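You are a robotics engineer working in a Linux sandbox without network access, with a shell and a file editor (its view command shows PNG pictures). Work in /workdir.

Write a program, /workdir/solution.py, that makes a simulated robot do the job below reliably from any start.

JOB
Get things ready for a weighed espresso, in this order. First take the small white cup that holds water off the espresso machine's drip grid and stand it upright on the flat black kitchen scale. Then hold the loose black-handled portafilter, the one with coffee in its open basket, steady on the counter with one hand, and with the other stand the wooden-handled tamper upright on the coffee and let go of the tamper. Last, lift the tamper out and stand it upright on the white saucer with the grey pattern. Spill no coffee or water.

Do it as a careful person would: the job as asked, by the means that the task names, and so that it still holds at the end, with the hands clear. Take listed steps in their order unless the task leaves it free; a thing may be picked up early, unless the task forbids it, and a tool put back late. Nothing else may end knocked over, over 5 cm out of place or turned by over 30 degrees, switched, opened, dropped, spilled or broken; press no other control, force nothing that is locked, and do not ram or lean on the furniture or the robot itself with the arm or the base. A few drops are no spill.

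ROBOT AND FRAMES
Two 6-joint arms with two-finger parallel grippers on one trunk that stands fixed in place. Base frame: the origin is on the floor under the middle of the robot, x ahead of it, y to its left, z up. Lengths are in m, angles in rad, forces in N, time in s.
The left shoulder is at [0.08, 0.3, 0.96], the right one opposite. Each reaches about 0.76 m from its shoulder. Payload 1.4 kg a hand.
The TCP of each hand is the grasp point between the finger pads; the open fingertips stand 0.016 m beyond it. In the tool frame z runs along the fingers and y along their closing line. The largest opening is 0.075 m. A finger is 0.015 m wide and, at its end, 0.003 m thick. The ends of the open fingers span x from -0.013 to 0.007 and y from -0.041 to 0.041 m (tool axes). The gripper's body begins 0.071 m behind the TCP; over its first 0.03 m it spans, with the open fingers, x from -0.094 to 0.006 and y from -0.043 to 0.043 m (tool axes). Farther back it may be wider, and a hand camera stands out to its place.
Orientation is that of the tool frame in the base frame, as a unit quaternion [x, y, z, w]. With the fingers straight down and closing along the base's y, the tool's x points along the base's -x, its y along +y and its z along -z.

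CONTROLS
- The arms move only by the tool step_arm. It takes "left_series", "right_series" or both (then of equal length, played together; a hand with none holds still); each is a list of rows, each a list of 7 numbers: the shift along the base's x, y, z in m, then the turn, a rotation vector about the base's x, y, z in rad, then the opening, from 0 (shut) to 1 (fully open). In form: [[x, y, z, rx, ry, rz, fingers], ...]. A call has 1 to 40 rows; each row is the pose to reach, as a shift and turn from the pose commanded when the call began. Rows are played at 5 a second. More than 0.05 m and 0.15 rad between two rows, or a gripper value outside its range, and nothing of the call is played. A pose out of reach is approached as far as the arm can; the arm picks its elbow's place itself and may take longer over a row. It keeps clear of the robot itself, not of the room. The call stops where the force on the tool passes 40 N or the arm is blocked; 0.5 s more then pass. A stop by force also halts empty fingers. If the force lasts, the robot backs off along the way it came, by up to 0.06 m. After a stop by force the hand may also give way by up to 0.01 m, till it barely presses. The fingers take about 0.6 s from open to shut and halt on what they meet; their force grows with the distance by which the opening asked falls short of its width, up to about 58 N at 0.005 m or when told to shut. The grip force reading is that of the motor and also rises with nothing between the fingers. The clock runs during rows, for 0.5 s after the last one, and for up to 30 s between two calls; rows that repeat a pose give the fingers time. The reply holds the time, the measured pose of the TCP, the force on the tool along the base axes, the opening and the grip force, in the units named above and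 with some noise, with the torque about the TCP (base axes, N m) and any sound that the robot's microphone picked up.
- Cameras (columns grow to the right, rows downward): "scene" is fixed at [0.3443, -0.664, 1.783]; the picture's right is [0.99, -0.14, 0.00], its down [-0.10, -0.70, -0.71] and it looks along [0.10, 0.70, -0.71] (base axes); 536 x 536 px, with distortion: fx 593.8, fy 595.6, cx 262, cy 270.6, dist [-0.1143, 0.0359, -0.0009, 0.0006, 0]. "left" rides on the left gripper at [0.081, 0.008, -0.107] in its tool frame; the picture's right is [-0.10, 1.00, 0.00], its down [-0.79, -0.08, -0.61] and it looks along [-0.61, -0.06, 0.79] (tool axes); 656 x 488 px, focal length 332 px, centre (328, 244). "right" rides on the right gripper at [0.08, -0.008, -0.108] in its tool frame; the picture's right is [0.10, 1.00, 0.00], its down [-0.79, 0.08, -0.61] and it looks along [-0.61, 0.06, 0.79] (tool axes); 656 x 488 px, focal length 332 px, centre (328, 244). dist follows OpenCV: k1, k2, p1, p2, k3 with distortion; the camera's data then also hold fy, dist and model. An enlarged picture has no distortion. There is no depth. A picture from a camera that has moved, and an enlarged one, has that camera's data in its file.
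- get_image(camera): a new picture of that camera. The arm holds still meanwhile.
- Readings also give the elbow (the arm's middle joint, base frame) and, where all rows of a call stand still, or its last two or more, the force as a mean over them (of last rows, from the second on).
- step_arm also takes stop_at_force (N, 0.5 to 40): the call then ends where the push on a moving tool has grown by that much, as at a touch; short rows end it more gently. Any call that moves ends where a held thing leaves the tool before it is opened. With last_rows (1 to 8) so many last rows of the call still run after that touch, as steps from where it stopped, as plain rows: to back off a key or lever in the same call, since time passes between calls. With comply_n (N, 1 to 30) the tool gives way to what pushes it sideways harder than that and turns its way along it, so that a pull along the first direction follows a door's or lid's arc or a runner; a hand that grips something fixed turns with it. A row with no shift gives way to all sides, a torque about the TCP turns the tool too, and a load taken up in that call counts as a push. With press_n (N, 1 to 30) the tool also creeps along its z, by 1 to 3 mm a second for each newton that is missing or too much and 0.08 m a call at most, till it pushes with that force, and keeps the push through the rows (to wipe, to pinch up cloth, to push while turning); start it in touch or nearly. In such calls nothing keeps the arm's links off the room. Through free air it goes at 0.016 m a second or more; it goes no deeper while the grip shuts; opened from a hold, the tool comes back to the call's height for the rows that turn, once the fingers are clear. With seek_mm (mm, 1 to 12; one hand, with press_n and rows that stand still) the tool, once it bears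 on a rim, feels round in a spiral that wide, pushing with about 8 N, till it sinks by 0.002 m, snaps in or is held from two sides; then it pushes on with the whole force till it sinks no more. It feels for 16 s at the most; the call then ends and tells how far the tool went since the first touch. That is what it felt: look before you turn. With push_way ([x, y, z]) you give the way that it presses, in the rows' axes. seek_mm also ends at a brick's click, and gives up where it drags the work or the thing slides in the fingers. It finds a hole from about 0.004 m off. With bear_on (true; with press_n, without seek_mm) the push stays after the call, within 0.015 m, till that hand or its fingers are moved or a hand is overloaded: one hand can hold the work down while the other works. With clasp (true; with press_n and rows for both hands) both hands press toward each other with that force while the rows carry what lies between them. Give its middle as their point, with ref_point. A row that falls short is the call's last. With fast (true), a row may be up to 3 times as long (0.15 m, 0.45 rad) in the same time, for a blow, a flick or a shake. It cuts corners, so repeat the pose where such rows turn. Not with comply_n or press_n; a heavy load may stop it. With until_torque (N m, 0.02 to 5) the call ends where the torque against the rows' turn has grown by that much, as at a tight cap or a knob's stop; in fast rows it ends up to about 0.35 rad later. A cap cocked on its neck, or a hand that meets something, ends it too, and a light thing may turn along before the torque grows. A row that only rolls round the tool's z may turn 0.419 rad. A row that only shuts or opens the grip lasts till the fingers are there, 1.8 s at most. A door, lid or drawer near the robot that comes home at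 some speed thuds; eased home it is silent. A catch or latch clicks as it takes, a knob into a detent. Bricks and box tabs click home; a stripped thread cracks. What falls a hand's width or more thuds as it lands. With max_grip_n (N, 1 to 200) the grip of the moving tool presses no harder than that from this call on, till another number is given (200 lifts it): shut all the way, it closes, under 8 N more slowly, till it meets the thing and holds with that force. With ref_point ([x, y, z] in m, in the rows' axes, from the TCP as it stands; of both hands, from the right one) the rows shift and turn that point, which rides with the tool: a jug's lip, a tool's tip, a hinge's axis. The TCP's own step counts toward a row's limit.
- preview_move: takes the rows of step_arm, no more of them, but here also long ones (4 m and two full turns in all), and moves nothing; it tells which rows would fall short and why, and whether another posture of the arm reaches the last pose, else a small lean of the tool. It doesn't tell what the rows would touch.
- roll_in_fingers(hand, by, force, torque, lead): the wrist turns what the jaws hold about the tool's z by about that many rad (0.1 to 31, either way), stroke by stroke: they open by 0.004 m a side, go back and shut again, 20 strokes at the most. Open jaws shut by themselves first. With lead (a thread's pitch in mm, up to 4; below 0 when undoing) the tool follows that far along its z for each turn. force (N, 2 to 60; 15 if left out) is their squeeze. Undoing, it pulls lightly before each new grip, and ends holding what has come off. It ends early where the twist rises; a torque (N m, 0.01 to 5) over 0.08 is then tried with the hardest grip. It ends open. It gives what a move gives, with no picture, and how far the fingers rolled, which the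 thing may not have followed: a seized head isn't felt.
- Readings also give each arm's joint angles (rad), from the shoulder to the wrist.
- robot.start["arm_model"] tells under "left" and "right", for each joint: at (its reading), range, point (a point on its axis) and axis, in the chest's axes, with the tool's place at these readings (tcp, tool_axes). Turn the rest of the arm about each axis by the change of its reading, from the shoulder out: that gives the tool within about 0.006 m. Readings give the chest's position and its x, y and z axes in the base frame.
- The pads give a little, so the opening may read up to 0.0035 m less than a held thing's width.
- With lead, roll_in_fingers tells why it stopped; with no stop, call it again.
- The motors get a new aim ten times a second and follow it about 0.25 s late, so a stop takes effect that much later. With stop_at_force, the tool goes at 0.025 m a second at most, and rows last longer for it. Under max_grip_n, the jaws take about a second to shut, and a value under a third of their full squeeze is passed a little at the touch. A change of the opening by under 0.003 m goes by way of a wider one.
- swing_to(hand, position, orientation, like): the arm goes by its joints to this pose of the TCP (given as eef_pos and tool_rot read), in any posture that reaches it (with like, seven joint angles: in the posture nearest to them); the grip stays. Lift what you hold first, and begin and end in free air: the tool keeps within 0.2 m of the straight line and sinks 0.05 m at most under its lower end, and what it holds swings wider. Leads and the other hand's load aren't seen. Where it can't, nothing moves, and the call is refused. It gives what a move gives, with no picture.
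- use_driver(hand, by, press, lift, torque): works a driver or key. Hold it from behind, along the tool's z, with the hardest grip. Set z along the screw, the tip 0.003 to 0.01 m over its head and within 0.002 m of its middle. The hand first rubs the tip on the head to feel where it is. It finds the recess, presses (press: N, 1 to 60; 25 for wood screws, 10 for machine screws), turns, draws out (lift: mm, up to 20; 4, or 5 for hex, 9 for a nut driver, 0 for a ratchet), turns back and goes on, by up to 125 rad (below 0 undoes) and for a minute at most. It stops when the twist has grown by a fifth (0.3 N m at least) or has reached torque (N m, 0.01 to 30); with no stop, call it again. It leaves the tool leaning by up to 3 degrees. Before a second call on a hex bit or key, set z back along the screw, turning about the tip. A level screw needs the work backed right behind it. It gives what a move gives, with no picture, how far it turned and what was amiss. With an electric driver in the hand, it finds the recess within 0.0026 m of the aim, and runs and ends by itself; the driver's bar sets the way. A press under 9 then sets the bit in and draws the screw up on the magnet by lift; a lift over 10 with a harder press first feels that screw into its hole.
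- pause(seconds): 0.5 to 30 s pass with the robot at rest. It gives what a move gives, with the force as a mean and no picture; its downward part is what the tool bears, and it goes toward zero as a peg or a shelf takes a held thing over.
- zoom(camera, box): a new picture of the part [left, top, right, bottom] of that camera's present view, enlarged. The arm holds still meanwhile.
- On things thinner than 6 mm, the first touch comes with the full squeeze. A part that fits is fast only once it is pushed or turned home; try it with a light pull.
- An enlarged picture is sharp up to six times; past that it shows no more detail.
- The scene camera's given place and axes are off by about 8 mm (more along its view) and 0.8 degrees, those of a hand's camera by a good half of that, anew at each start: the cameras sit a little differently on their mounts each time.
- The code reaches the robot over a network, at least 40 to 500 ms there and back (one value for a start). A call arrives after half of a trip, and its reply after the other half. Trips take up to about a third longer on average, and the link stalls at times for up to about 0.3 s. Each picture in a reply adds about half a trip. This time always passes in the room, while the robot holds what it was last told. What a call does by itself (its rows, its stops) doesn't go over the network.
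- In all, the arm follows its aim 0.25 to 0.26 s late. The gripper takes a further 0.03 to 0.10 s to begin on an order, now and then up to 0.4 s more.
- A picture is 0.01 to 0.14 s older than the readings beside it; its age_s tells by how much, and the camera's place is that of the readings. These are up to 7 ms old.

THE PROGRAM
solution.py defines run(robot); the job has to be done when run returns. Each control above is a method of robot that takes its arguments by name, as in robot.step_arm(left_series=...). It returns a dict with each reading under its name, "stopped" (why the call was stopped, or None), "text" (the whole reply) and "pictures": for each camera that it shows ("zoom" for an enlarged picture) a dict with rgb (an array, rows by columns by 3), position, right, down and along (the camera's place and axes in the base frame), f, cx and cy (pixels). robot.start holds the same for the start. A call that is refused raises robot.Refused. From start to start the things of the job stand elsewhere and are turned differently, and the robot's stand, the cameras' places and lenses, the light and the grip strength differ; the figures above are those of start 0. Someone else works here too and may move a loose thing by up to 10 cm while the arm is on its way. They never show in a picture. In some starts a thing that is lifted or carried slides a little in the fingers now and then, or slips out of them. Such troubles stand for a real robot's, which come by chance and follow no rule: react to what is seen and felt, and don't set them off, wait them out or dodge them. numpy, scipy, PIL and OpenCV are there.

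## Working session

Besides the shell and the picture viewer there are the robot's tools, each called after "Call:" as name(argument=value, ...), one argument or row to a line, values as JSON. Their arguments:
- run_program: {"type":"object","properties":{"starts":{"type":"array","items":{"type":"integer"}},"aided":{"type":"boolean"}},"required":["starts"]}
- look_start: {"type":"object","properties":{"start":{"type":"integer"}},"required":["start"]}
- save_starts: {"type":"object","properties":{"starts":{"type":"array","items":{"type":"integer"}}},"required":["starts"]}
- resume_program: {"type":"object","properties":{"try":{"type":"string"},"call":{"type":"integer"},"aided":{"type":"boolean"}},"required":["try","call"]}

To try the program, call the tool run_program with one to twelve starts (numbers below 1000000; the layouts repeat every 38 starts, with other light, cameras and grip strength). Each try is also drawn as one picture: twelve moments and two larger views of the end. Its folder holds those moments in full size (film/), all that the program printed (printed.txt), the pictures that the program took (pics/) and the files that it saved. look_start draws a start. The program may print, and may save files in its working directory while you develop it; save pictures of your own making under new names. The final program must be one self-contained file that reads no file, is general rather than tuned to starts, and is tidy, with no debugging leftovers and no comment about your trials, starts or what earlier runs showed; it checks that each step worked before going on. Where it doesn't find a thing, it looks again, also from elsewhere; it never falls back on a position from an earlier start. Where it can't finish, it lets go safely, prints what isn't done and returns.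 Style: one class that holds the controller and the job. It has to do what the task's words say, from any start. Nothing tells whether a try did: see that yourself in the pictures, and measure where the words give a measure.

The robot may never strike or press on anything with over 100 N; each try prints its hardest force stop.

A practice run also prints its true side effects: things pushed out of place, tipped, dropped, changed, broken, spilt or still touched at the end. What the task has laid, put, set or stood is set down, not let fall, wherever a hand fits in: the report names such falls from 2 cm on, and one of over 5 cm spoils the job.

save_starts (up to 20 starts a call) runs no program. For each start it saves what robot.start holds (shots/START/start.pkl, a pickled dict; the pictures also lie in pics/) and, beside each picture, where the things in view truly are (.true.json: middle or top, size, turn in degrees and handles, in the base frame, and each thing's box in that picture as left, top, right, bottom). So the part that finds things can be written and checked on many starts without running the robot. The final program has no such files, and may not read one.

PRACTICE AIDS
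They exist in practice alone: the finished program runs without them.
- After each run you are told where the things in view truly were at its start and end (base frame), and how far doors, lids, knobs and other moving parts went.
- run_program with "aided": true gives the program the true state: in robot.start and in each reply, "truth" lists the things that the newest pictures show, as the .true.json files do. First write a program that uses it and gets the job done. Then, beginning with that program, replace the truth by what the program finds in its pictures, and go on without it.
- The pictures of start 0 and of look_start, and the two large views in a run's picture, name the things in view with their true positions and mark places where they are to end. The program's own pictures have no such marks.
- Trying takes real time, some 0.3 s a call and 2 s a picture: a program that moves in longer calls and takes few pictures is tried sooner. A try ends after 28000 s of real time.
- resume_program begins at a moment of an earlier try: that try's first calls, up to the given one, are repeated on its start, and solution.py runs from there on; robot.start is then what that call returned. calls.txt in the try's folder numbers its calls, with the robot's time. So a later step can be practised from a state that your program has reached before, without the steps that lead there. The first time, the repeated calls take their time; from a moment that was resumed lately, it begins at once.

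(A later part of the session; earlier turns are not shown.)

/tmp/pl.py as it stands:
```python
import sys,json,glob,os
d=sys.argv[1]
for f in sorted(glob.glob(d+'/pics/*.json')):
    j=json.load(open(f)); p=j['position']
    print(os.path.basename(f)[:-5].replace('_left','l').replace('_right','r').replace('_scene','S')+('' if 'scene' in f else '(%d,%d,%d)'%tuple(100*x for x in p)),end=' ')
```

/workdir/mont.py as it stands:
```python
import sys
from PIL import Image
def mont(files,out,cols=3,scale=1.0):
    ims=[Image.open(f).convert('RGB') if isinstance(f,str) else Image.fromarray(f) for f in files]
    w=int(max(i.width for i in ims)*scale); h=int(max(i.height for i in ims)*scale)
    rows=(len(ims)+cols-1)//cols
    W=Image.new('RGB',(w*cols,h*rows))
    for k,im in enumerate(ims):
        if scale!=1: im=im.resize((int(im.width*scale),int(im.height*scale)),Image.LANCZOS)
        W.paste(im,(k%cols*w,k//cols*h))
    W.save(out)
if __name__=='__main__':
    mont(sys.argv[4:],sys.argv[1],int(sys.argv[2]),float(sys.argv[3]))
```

View /tmp/a.png

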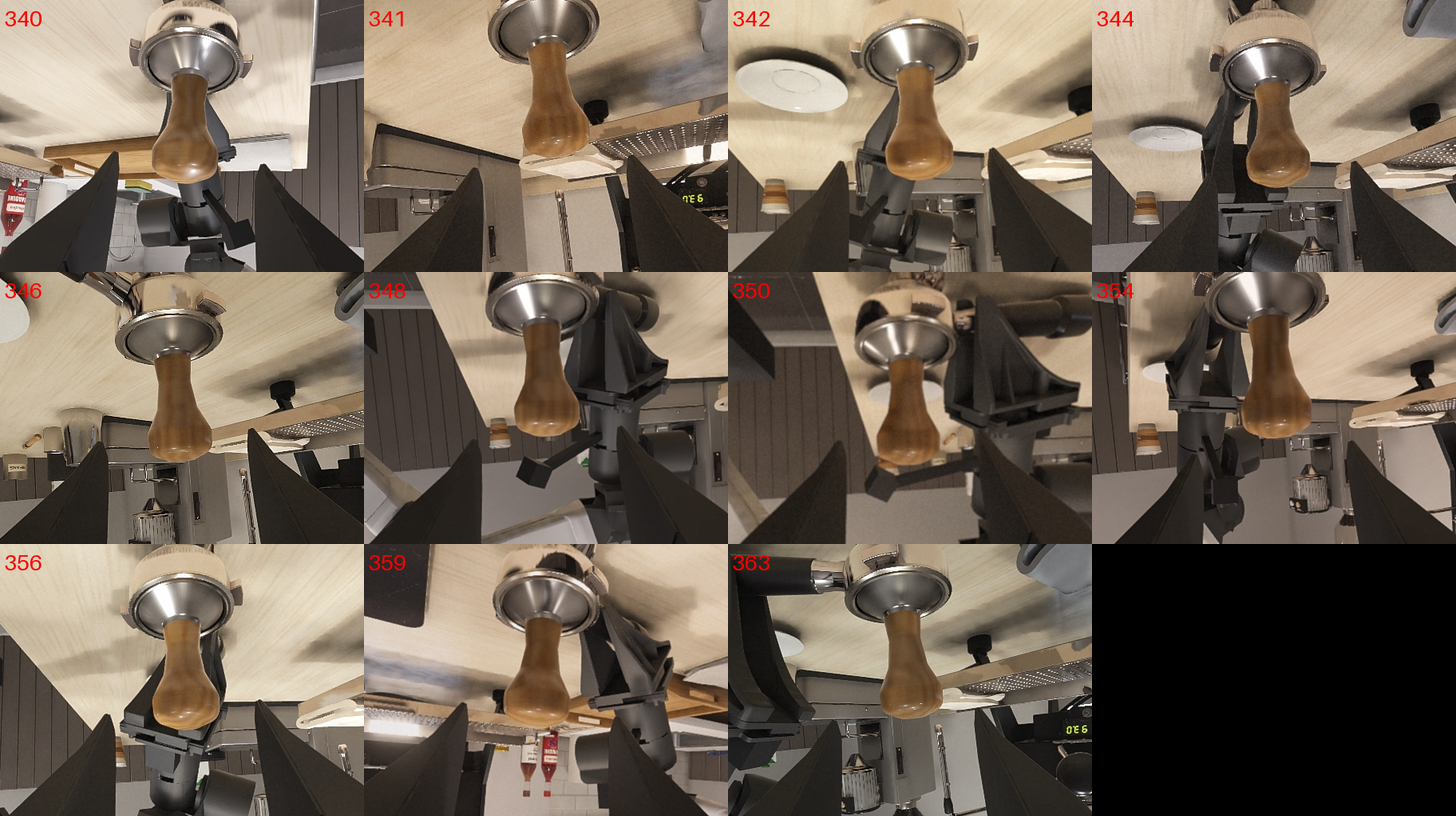

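```bash
cd /workdir; python /tmp/pl.py runs/044_start343 | tail -50; for d in runs/044_*; do echo "== $d"; cat $d/printed.txt; done
```

```text
000l(22,30,114) 000r(15,-46,114) 000S 004S 005l(18,30,118) 006r(18,-30,118) 010S 011l(17,30,111) 012r(17,-31,112) 016S 017l(17,25,111) 018r(17,-25,111) 023r(56,-12,102) 024r(56,-12,102) 027r(61,-12,96) 029r(64,-11,96) 032r(67,-10,96) 037r(65,-10,97) 040r(45,-9,98) 043r(27,-14,93) 045r(28,-18,89) 048r(28,-18,88) 053r(22,-16,87) 059l(23,-5,103) 062l(26,-6,97) 064l(29,-8,96) 066l(31,-9,94) 071l(30,-8,96) 074l(31,5,98) 075l(31,5,98) 077l(38,7,98) 079l(37,7,96) 084l(34,10,98) 087l(19,-24,98) 089l(23,-25,93) 091l(25,-26,92) 094l(28,-27,91) 097r(34,-5,105) 105S 106l(18,30,119) 107r(18,-30,118) 111r(25,-25,111) 113r(27,-24,105) 115r(29,-23,103) 117r(31,-23,101) 121r(31,-23,104) 123r(22,-32,107) 126r(35,-40,107) 128r(44,-38,103) 130r(43,-38,101) 135r(40,-38,104) 140l(19,-23,98) 142l(22,-24,93) 144l(25,-26,92) 146l(28,-27,91) 150r(36,-37,109) 152r(39,-37,103) 154r(41,-38,101) 156r(43,-38,99) 160r(43,-38,103) 162r(34,-48,104) 164r(40,-46,106) 165r(40,-46,106) 166S 168r(42,-42,106) 170r(42,-42,105) 171l(28,-27,91) 173r(42,-42,104) 174l(28,-27,91) 175r(42,-42,104) 176l(28,-27,91) 177r(42,-42,104) 178l(28,-27,91) 179r(42,-42,104) 180l(28,-27,91) 184r(42,-41,105) 188r(40,-45,108) 190r(29,-36,118) 192r(32,-35,111) 195r(34,-34,109) 197r(36,-34,106) 200r(36,-34,110) 207r(28,-33,103) 208r(28,-33,103) 210r(30,-41,103) 212r(30,-41,102) 216r(27,-39,105) == runs/044_start340
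== runs/044_start341
== runs/044_start342
== runs/044_start343
Trouble with standing the tamper on the coffee: the right hand has no room to take the tamper.
== runs/044_start344
Trouble with standing the tamper on the coffee: the tamper is not where it was.
== runs/044_start346
Trouble with standing the tamper on the saucer: the saucer is not to be seen.
== runs/044_start348
Trouble with standing the tamper on the coffee: the right arm was stopped in row 20 (right hand): the held thing left the tool; the commanded pose is now the measured one.
Trouble with standing the tamper on the coffee: the left arm was stopped in row 10 (left hand): the held thing left the tool; the commanded pose is now the measured one.
== runs/044_start350
Trouble with standing the tamper on the coffee: the right arm was stopped in row 19 (right hand): the held thing left the tool; the commanded pose is now the measured one.
Trouble with standing the tamper on the saucer: the left arm was stopped in row 15 (left hand): the held thing left the tool; the commanded pose is now the measured one.
Trouble with standing the tamper on the saucer: the right hand has no room to take the toppled tamper.
Trouble with standing the tamper on the saucer: the right hand has no room to take the toppled tamper.
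Trouble with standing the tamper on the saucer: the right hand has no room to take the toppled tamper.
Trouble with standing the tamper on the saucer: the right hand has no room to take the toppled tamper.
Trouble with standing the tamper on the saucer: the right hand has no room to take the toppled tamper.
Trouble with standing the tamper on the saucer: the right hand has no room to take the toppled tamper.
Not done: standing the tamper on the saucer.
Not done: putting the portafilter back.
== runs/044_start354
== runs/044_start356
Trouble with standing the tamper on the saucer: the left hand has no room to set the tamper down.
Trouble with standing the tamper on the saucer: the tamper is not where it was.
== runs/044_start359
== runs/044_start363
Trouble with standing the tamper on the coffee: the tamper is not where it was.
Trouble with standing the tamper on the saucer: the left arm was stopped in row 18 (left hand): the held thing left the tool; the commanded pose is now the measured one.
```

```bash
cd /workdir; for s in 340 341 346; do echo "== $s"; python /tmp/pl.py runs/044_start$s; echo; done; ls runs/044_start343/pics | grep png | tail -16; ls runs/044_start341 runs/044_start341/film
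```

```text
== 340
000l(22,31,114) 000r(15,-46,114) 000S 004S 005l(18,30,118) 006r(18,-30,118) 011r(55,-14,100) 012r(55,-14,100) 015r(59,-14,98) 017r(62,-14,98) 020r(65,-15,98) 022r(66,-15,96) 026r(64,-15,97) 029r(46,-5,98) 032r(29,3,94) 034r(27,3,89) 037r(27,3,87) 042r(22,3,86) 046l(21,18,100) 049l(24,15,96) 051l(26,14,94) 053l(29,13,93) 057l(28,13,94) 060l(44,7,99) 061l(44,7,99) 062S 064l(42,0,99) 066l(42,0,97) 071l(39,4,98) 075r(41,-37,107) 077r(40,-37,108) 080r(41,-37,105) 082r(42,-37,102) 085r(42,-37,103) 088r(32,-37,103) 089r(32,-37,103) 094r(31,-37,107) 097r(30,-32,114) 099r(31,-33,107) 101r(32,-34,105) 103r(32,-35,102) 107r(32,-35,103) 109r(12,-39,104) 112r(13,-24,106) 114r(20,-8,105) 116r(33,0,103) 120r(34,0,103) 124r(31,-1,105) 129l(36,17,117) 131l(37,15,110) 134l(37,12,108) 136l(38,11,106) 139r(16,-29,109) 141r(19,-29,103) 143r(21,-29,101) 146r(23,-29,99) 149r(23,-29,102) 151r(31,-19,105) 153r(34,-16,106) 154r(34,-16,106) 157r(32,-9,106) 159r(32,-9,105) 161r(32,-8,104) 164r(32,-8,105) 168r(30,-11,108) 170r(29,-13,118) 172r(30,-11,111) 174r(31,-9,109) 176r(32,-8,107) 180r(32,-8,110) 185r(29,-23,107) 188r(33,-34,105) 190r(39,-41,104) 191r(39,-41,104) 193r(41,-49,105) 196r(41,-49,103) 200r(38,-47,107) 204r(32,-1,107) 206r(32,-1,108) 208r(33,0,105) 210r(34,0,102) 213r(34,0,103) 216r(20,-9,106) 218r(23,-25,107) 220r(36,-37,103) 222r(41,-38,103) 224r(41,-38,103) 229r(39,-37,106) 
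== 341
000l(22,30,114) 000r(15,-46,114) 000S 004S 005l(18,30,118) 006r(18,-30,118) 011l(55,40,102) 012l(55,40,102) 015l(59,38,99) 017l(62,37,99) 020l(65,37,99) 022l(65,36,98) 027l(64,36,99) 030l(45,33,100) 033l(28,19,94) 035l(26,17,90) 037l(26,17,90) 045l(22,15,89) 047l(18,25,103) 050l(21,25,97) 052l(23,24,95) 054l(26,23,94) 057l(26,23,94) 061l(24,24,96) 063l(30,28,99) 064l(30,28,99) 065S 067l(33,35,98) 069l(34,35,97) 075l(29,34,98) 079r(22,-5,104) 082r(25,-4,98) 084r(27,-3,96) 086r(30,-3,94) 090l(32,26,109) 092l(34,26,103) 094l(37,26,101) 097l(39,26,99) 100l(39,26,102) 103l(38,21,106) 104l(38,21,106) 106l(40,13,106) 108l(41,13,105) 111l(41,13,104) 115l(41,13,104) 119l(38,14,109) 122l(35,16,116) 124l(38,15,110) 126l(40,14,108) 131l(42,13,106) 134l(42,13,109) 140l(37,4,102) 141l(37,4,102) 143l(36,-3,103) 146l(36,-2,101) 150l(34,0,104) 
== 346
000l(22,30,114) 000r(15,-46,114) 000S 004S 005l(18,30,118) 006r(18,-30,118) 010S 011l(17,30,111) 012r(17,-31,111) 017l(56,20,102) 018l(56,20,102) 021l(59,18,99) 023l(62,17,99) 026l(65,17,99) 028l(65,17,97) 032l(64,17,98) 035l(46,24,98) 038l(27,36,92) 040l(28,39,89) 042l(28,39,88) 047l(23,42,87) 050l(26,52,103) 053l(28,50,98) 055l(29,47,96) 057l(31,45,94) 061l(30,47,96) 064l(32,29,98) 065l(32,28,98) 066S 068l(35,21,98) 070l(35,21,97) 075l(30,23,99) 079r(14,-11,99) 082r(17,-11,94) 084r(20,-11,93) 086r(22,-11,91) 090l(27,13,107) 093l(29,11,102) 095l(30,10,100) 097l(32,8,98) 101l(32,8,101) 103l(37,7,105) 104l(37,7,105) 106l(37,0,105) 109l(37,0,104) 111l(37,0,104) 115l(38,0,104) 118l(35,2,106) 121l(36,9,108) 123l(38,6,103) 125l(39,3,102) 127l(41,1,101) 131l(41,1,104) 137l(53,21,102) 139l(59,23,98) 140l(59,23,98) 141S 142r(17,-37,119) 144l(37,9,99) 147l(29,2,97) 149l(29,2,96) 153l(24,2,96) 157S 158l(18,30,118) 159r(19,-31,118) 163S 164l(17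,30,111) 165r(17,-31,111) 168l(26,12,108) 170l(28,11,102) 172l(30,10,101) 175l(32,8,99) 178l(32,8,102) 180l(24,-2,107) 182l(21,-9,101) 183l(21,-9,101) 186l(29,-10,103) 191l(29,-10,101) 195l(27,-7,103) 
177_right.png
178_left.png
179_right.png
180_left.png
184_right.png
188_right.png
190_right.png
192_right.png
195_right.png
197_right.png
200_right.png
207_right.png
208_right.png
210_right.png
212_right.png
216_right.png
runs/044_start341:
calls.txt
film
film.png
pics
printed.txt
solution.py

runs/044_start341/film:
00_0s.png
01_41s.png
02_53s.png
03_75s.png
04_94s.png
05_110s.png
06_130s.png
07_151s.png
08_183s.png
09_215s.png
10_244s.png
11_274s.png
```

```bash
cd /workdir; python mont.py /tmp/b.png 4 0.6 runs/044_start343/pics/170_right.png runs/044_start343/pics/171_left.png runs/044_start343/pics/180_left.png runs/044_start343/pics/188_right.png runs/044_start341/pics/103_left.png runs/044_start341/pics/122_left.png runs/044_start346/pics/103_left.png runs/044_start346/pics/121_left.png runs/044_start340/pics/168_right.png runs/044_start340/pics/200_right.png runs/044_start340/pics/224_right.png runs/044_start340/pics/229_right.png; ls runs/044_start341/film runs/044_start346/film; sed -n '84,140p' runs/044_start341/calls.txt | cut -c1-160
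```

```text
runs/044_start341/film:
00_0s.png
01_41s.png
02_53s.png
03_75s.png
04_94s.png
05_110s.png
06_130s.png
07_151s.png
08_183s.png
09_215s.png
10_244s.png
11_274s.png

runs/044_start346/film:
00_0s.png
01_27s.png
02_62s.png
03_82s.png
04_111s.png
05_128s.png
06_167s.png
07_198s.png
08_266s.png
09_305s.png
10_345s.png
11_390s.png
84 182.8 s get_image
85 183.8 s get_image
86 187.4 s step_arm
87 187.4 s get_image
88 190.0 s step_arm
89 190.0 s get_image
90 192.6 s step_arm
91 192.6 s get_image
92 201.1 s step_arm
93 203.4 s step_arm
94 203.5 s get_image
95 206.8 s step_arm
96 209.4 s step_arm
97 210.7 s step_arm
98 210.8 s get_image
99 214.9 s step_arm
100 215.0 s get_image
101 219.2 s step_arm
102 219.3 s get_image
103 222.6 s step_arm
104 222.7 s get_image
105 225.4 s step_arm
106 226.4 s step_arm
107 227.4 s step_arm
108 227.4 s get_image
109 229.9 s step_arm
110 233.3 s step_arm
111 233.4 s get_image
112 235.6 s step_arm
113 238.1 s step_arm
114 244.3 s step_arm
115 249.4 s step_arm
116 249.4 s get_image
117 250.2 s get_image
118 255.2 s step_arm
119 255.2 s get_image
120 257.7 s step_arm
121 257.8 s get_image
122 261.0 s step_arm
123 263.0 s step_arm
124 265.6 s step_arm
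125 265.7 s get_image
126 273.6 s step_arm
```

View /tmp/b.png

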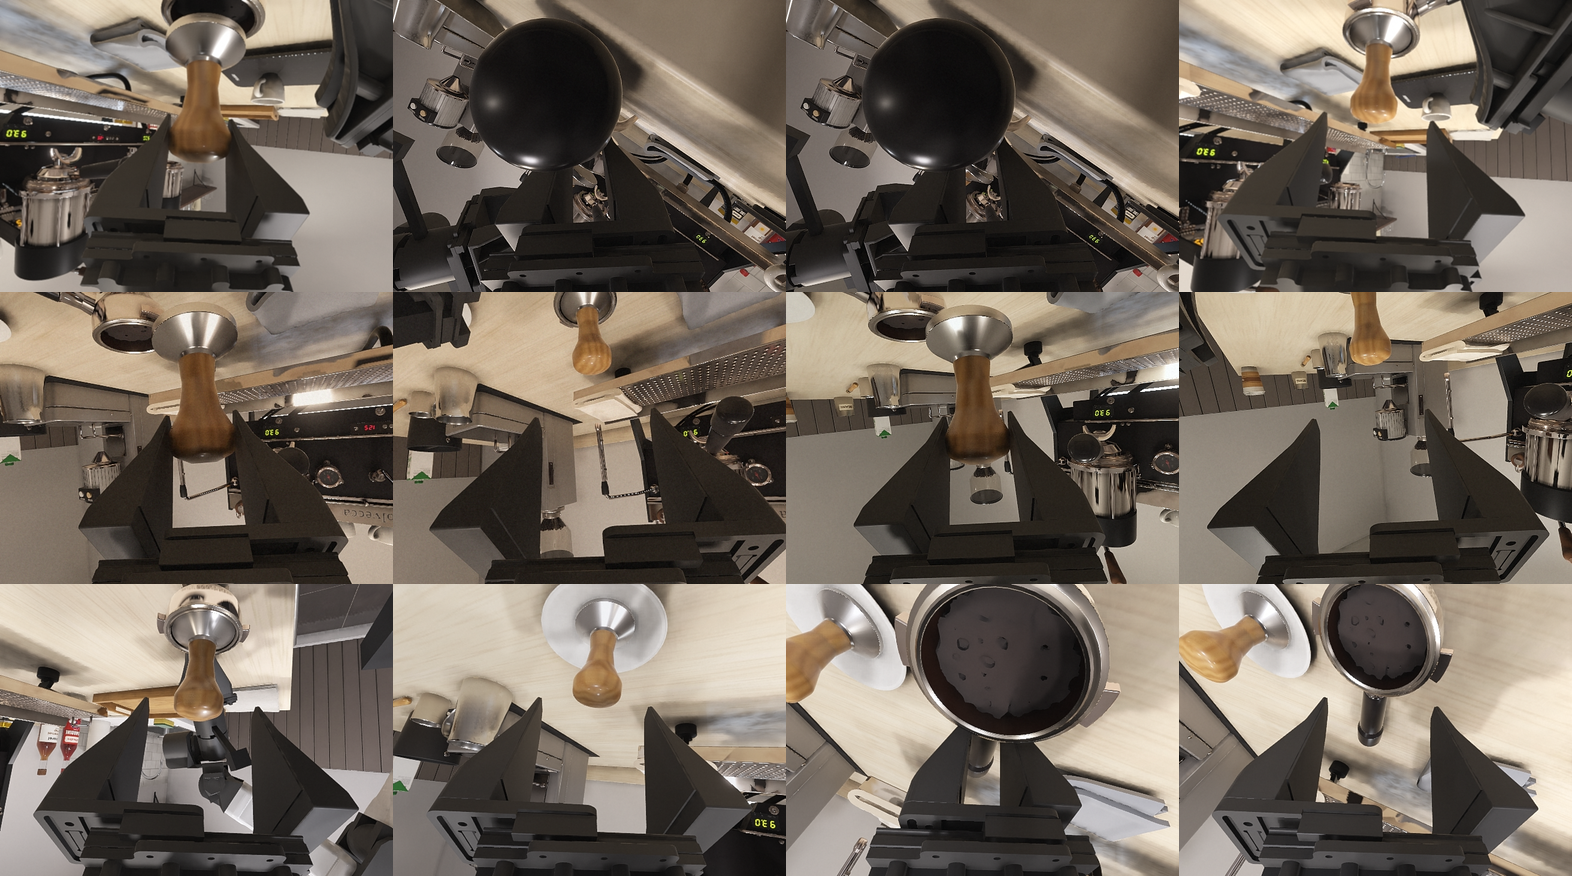

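```bash
cd /workdir; python mont.py /tmp/c.png 4 0.7 runs/044_start341/film/08* runs/044_start341/film/09* runs/044_start346/film/06* runs/044_start346/film/07* runs/044_start350/film/08* runs/044_start350/film/09* runs/044_start350/film/10* runs/044_start350/film/11*
```

```text
(no output)
```

View /tmp/c.png

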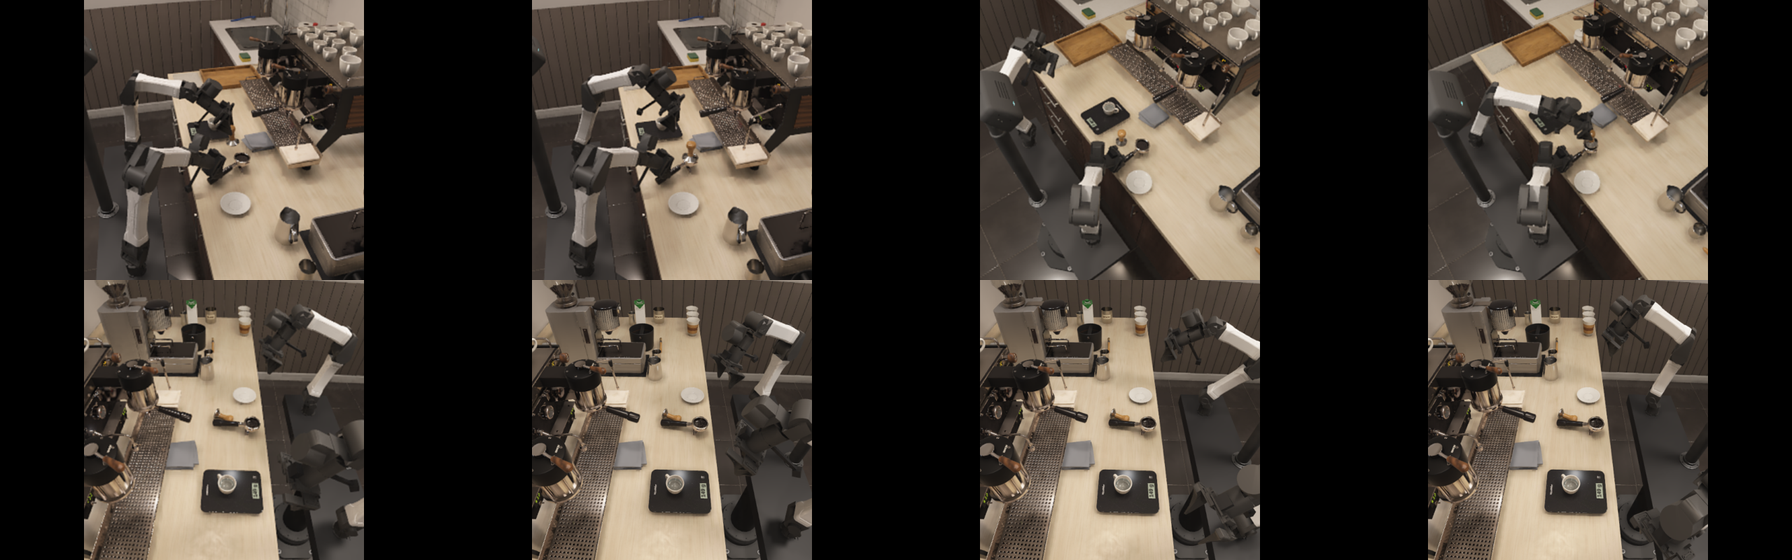

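```bash
cd /workdir; python -m py_compile solution.py && echo compiles; cmp solution.py runs/044_start363/solution.py && cmp solution.py runs/043_start328/solution.py && echo "same as tried"; grep -nE "^(import|from|class|def) " solution.py; echo ---; grep -nEi "open\(|pickle|json|truth|imwrite|\.save\(|np\.load|sleep|debug|todo|trial|start [0-9]|earlier run" solution.py; echo ---; grep -n "print(" solution.py; wc -l solution.py; sed -n 1,30p solution.py
```

```text
compiles
same as tried
7:from contextlib import suppress
8:from functools import partial
9:from itertools import combinations, product
10:from types import SimpleNamespace
12:import cv2
13:import numpy as np
14:from scipy.sparse.csgraph import dijkstra
15:from scipy.spatial.transform import Rotation
23:def norm(v):
27:def unit(v):
31:def vec(*parts):
35:def heading(yaw):
39:def turn(rotvec):
44:def bearing(v):
48:def rotvec(rot):
52:def apply(rot, v):
56:def grid(*axes):
60:def between(a, b, t):
66:def stride(a, b):
71:def among(poses, which):
77:def block(low, high):
82:def rod(a, b, radius):
89:def from_corner(a, b):
93:def distance(solid, points):
102:def posed(solids, place, rot):
106:def skin(solids):
132:def aim(yaw, pitch):
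140:def shoulder(hand):
144:def forward(hand, q):
163:def inverse(hand, tcp, rot, offsets=0):
182:def jacobian(hand, q):
188:def sag(hand, q, weight):
193:def eased(path):
200:def balls(hand, q, width):
218:def bar(tone, *knots):
229:def hoop(tone, centre, radius, half=(0, 0), count=24):
238:def probe_edges(probes, eye):
243:def turned(profile, creases=(), origin=(0, 0, 0), lean=(0, 0, 0)):
250:def inside(body, points):
256:def turned_edges(body, eye, step):
284:def outline(model, eye, step):
295:def project(view, points):
305:def sample(image, pixels):
313:def make_view(picture):
326:def contrast(view, probes, places, gap):
344:def search(view, probes, centre, span, gap, rng, keep=3):
367:def edge_strength(slope):
372:def edge_maps(view):
389:def clearness(maps, pixels, across):
395:def evidence(view, points, outs):
402:def linearise(view, points, outs, centre):
412:def align(view, points, outs, centre, cov, rng, keep=3):
433:def fit(view, edges, place, rot, spread):
469:def thing(**facts):
483:def post(tone, *knots):
565:def droops(load):
581:def handle_grips():
595:def way_up(name, rots):
601:def leaning(merit):
606:def jointly(a, b):
611:class Trouble(Exception):
615:class Barista:
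1749:def run(robot):
---
418:    trials = rng.multivariate_normal(np.zeros(6), cov, 3000) * rng.uniform(.3, 1.6, (3000, 1))
422:            pixels = project(view, points + trials[:, None, :3] + np.cross(trials[:, None, 3:], points - centre))
423:            order = np.argsort(.004 * (trials @ stiffness * trials).sum(1) - clearness(maps, pixels, across) @ weights)
424:            trials, best = trials[order[:600]], []
425:            while len(trials) and len(best) < parents:
426:                best.append(trials[0])
427:                trials = trials[((trials - trials[0]) @ slopes.T) ** 2 @ weights > max(blur, 2) ** 2 / 2]
429:            trials = (np.array(best)[:, None] + steps).reshape(-1, 6)
---
1739:                print(f'Trouble with {steps[0][0]}: {trouble}.')
1746:            print(f'Not done: {what}.')
1750 solution.py
"""Gets things ready for a weighed espresso.

The cup goes from the drip grid onto the scale. One hand then holds the portafilter while the other stands the tamper
on the coffee and lets go, and last the tamper goes onto the saucer. Things are found by laying edge models on the
pictures, and every grip and path is chosen by the room that it leaves round the arms and their load.
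"""
from contextlib import suppress
from functools import partial
from itertools import combinations, product
from types import SimpleNamespace

import cv2
import numpy as np
from scipy.sparse.csgraph import dijkstra
from scipy.spatial.transform import Rotation

X, Y, Z = np.eye(3)
DEG = np.pi / 180


# Vectors and poses; a pose is a place and a matrix of axes, and most functions take arrays of them

def norm(v):
    return np.linalg.norm(v, axis=-1)


def unit(v):
    return v / np.maximum(norm(v), 1e-12)[..., None]
```

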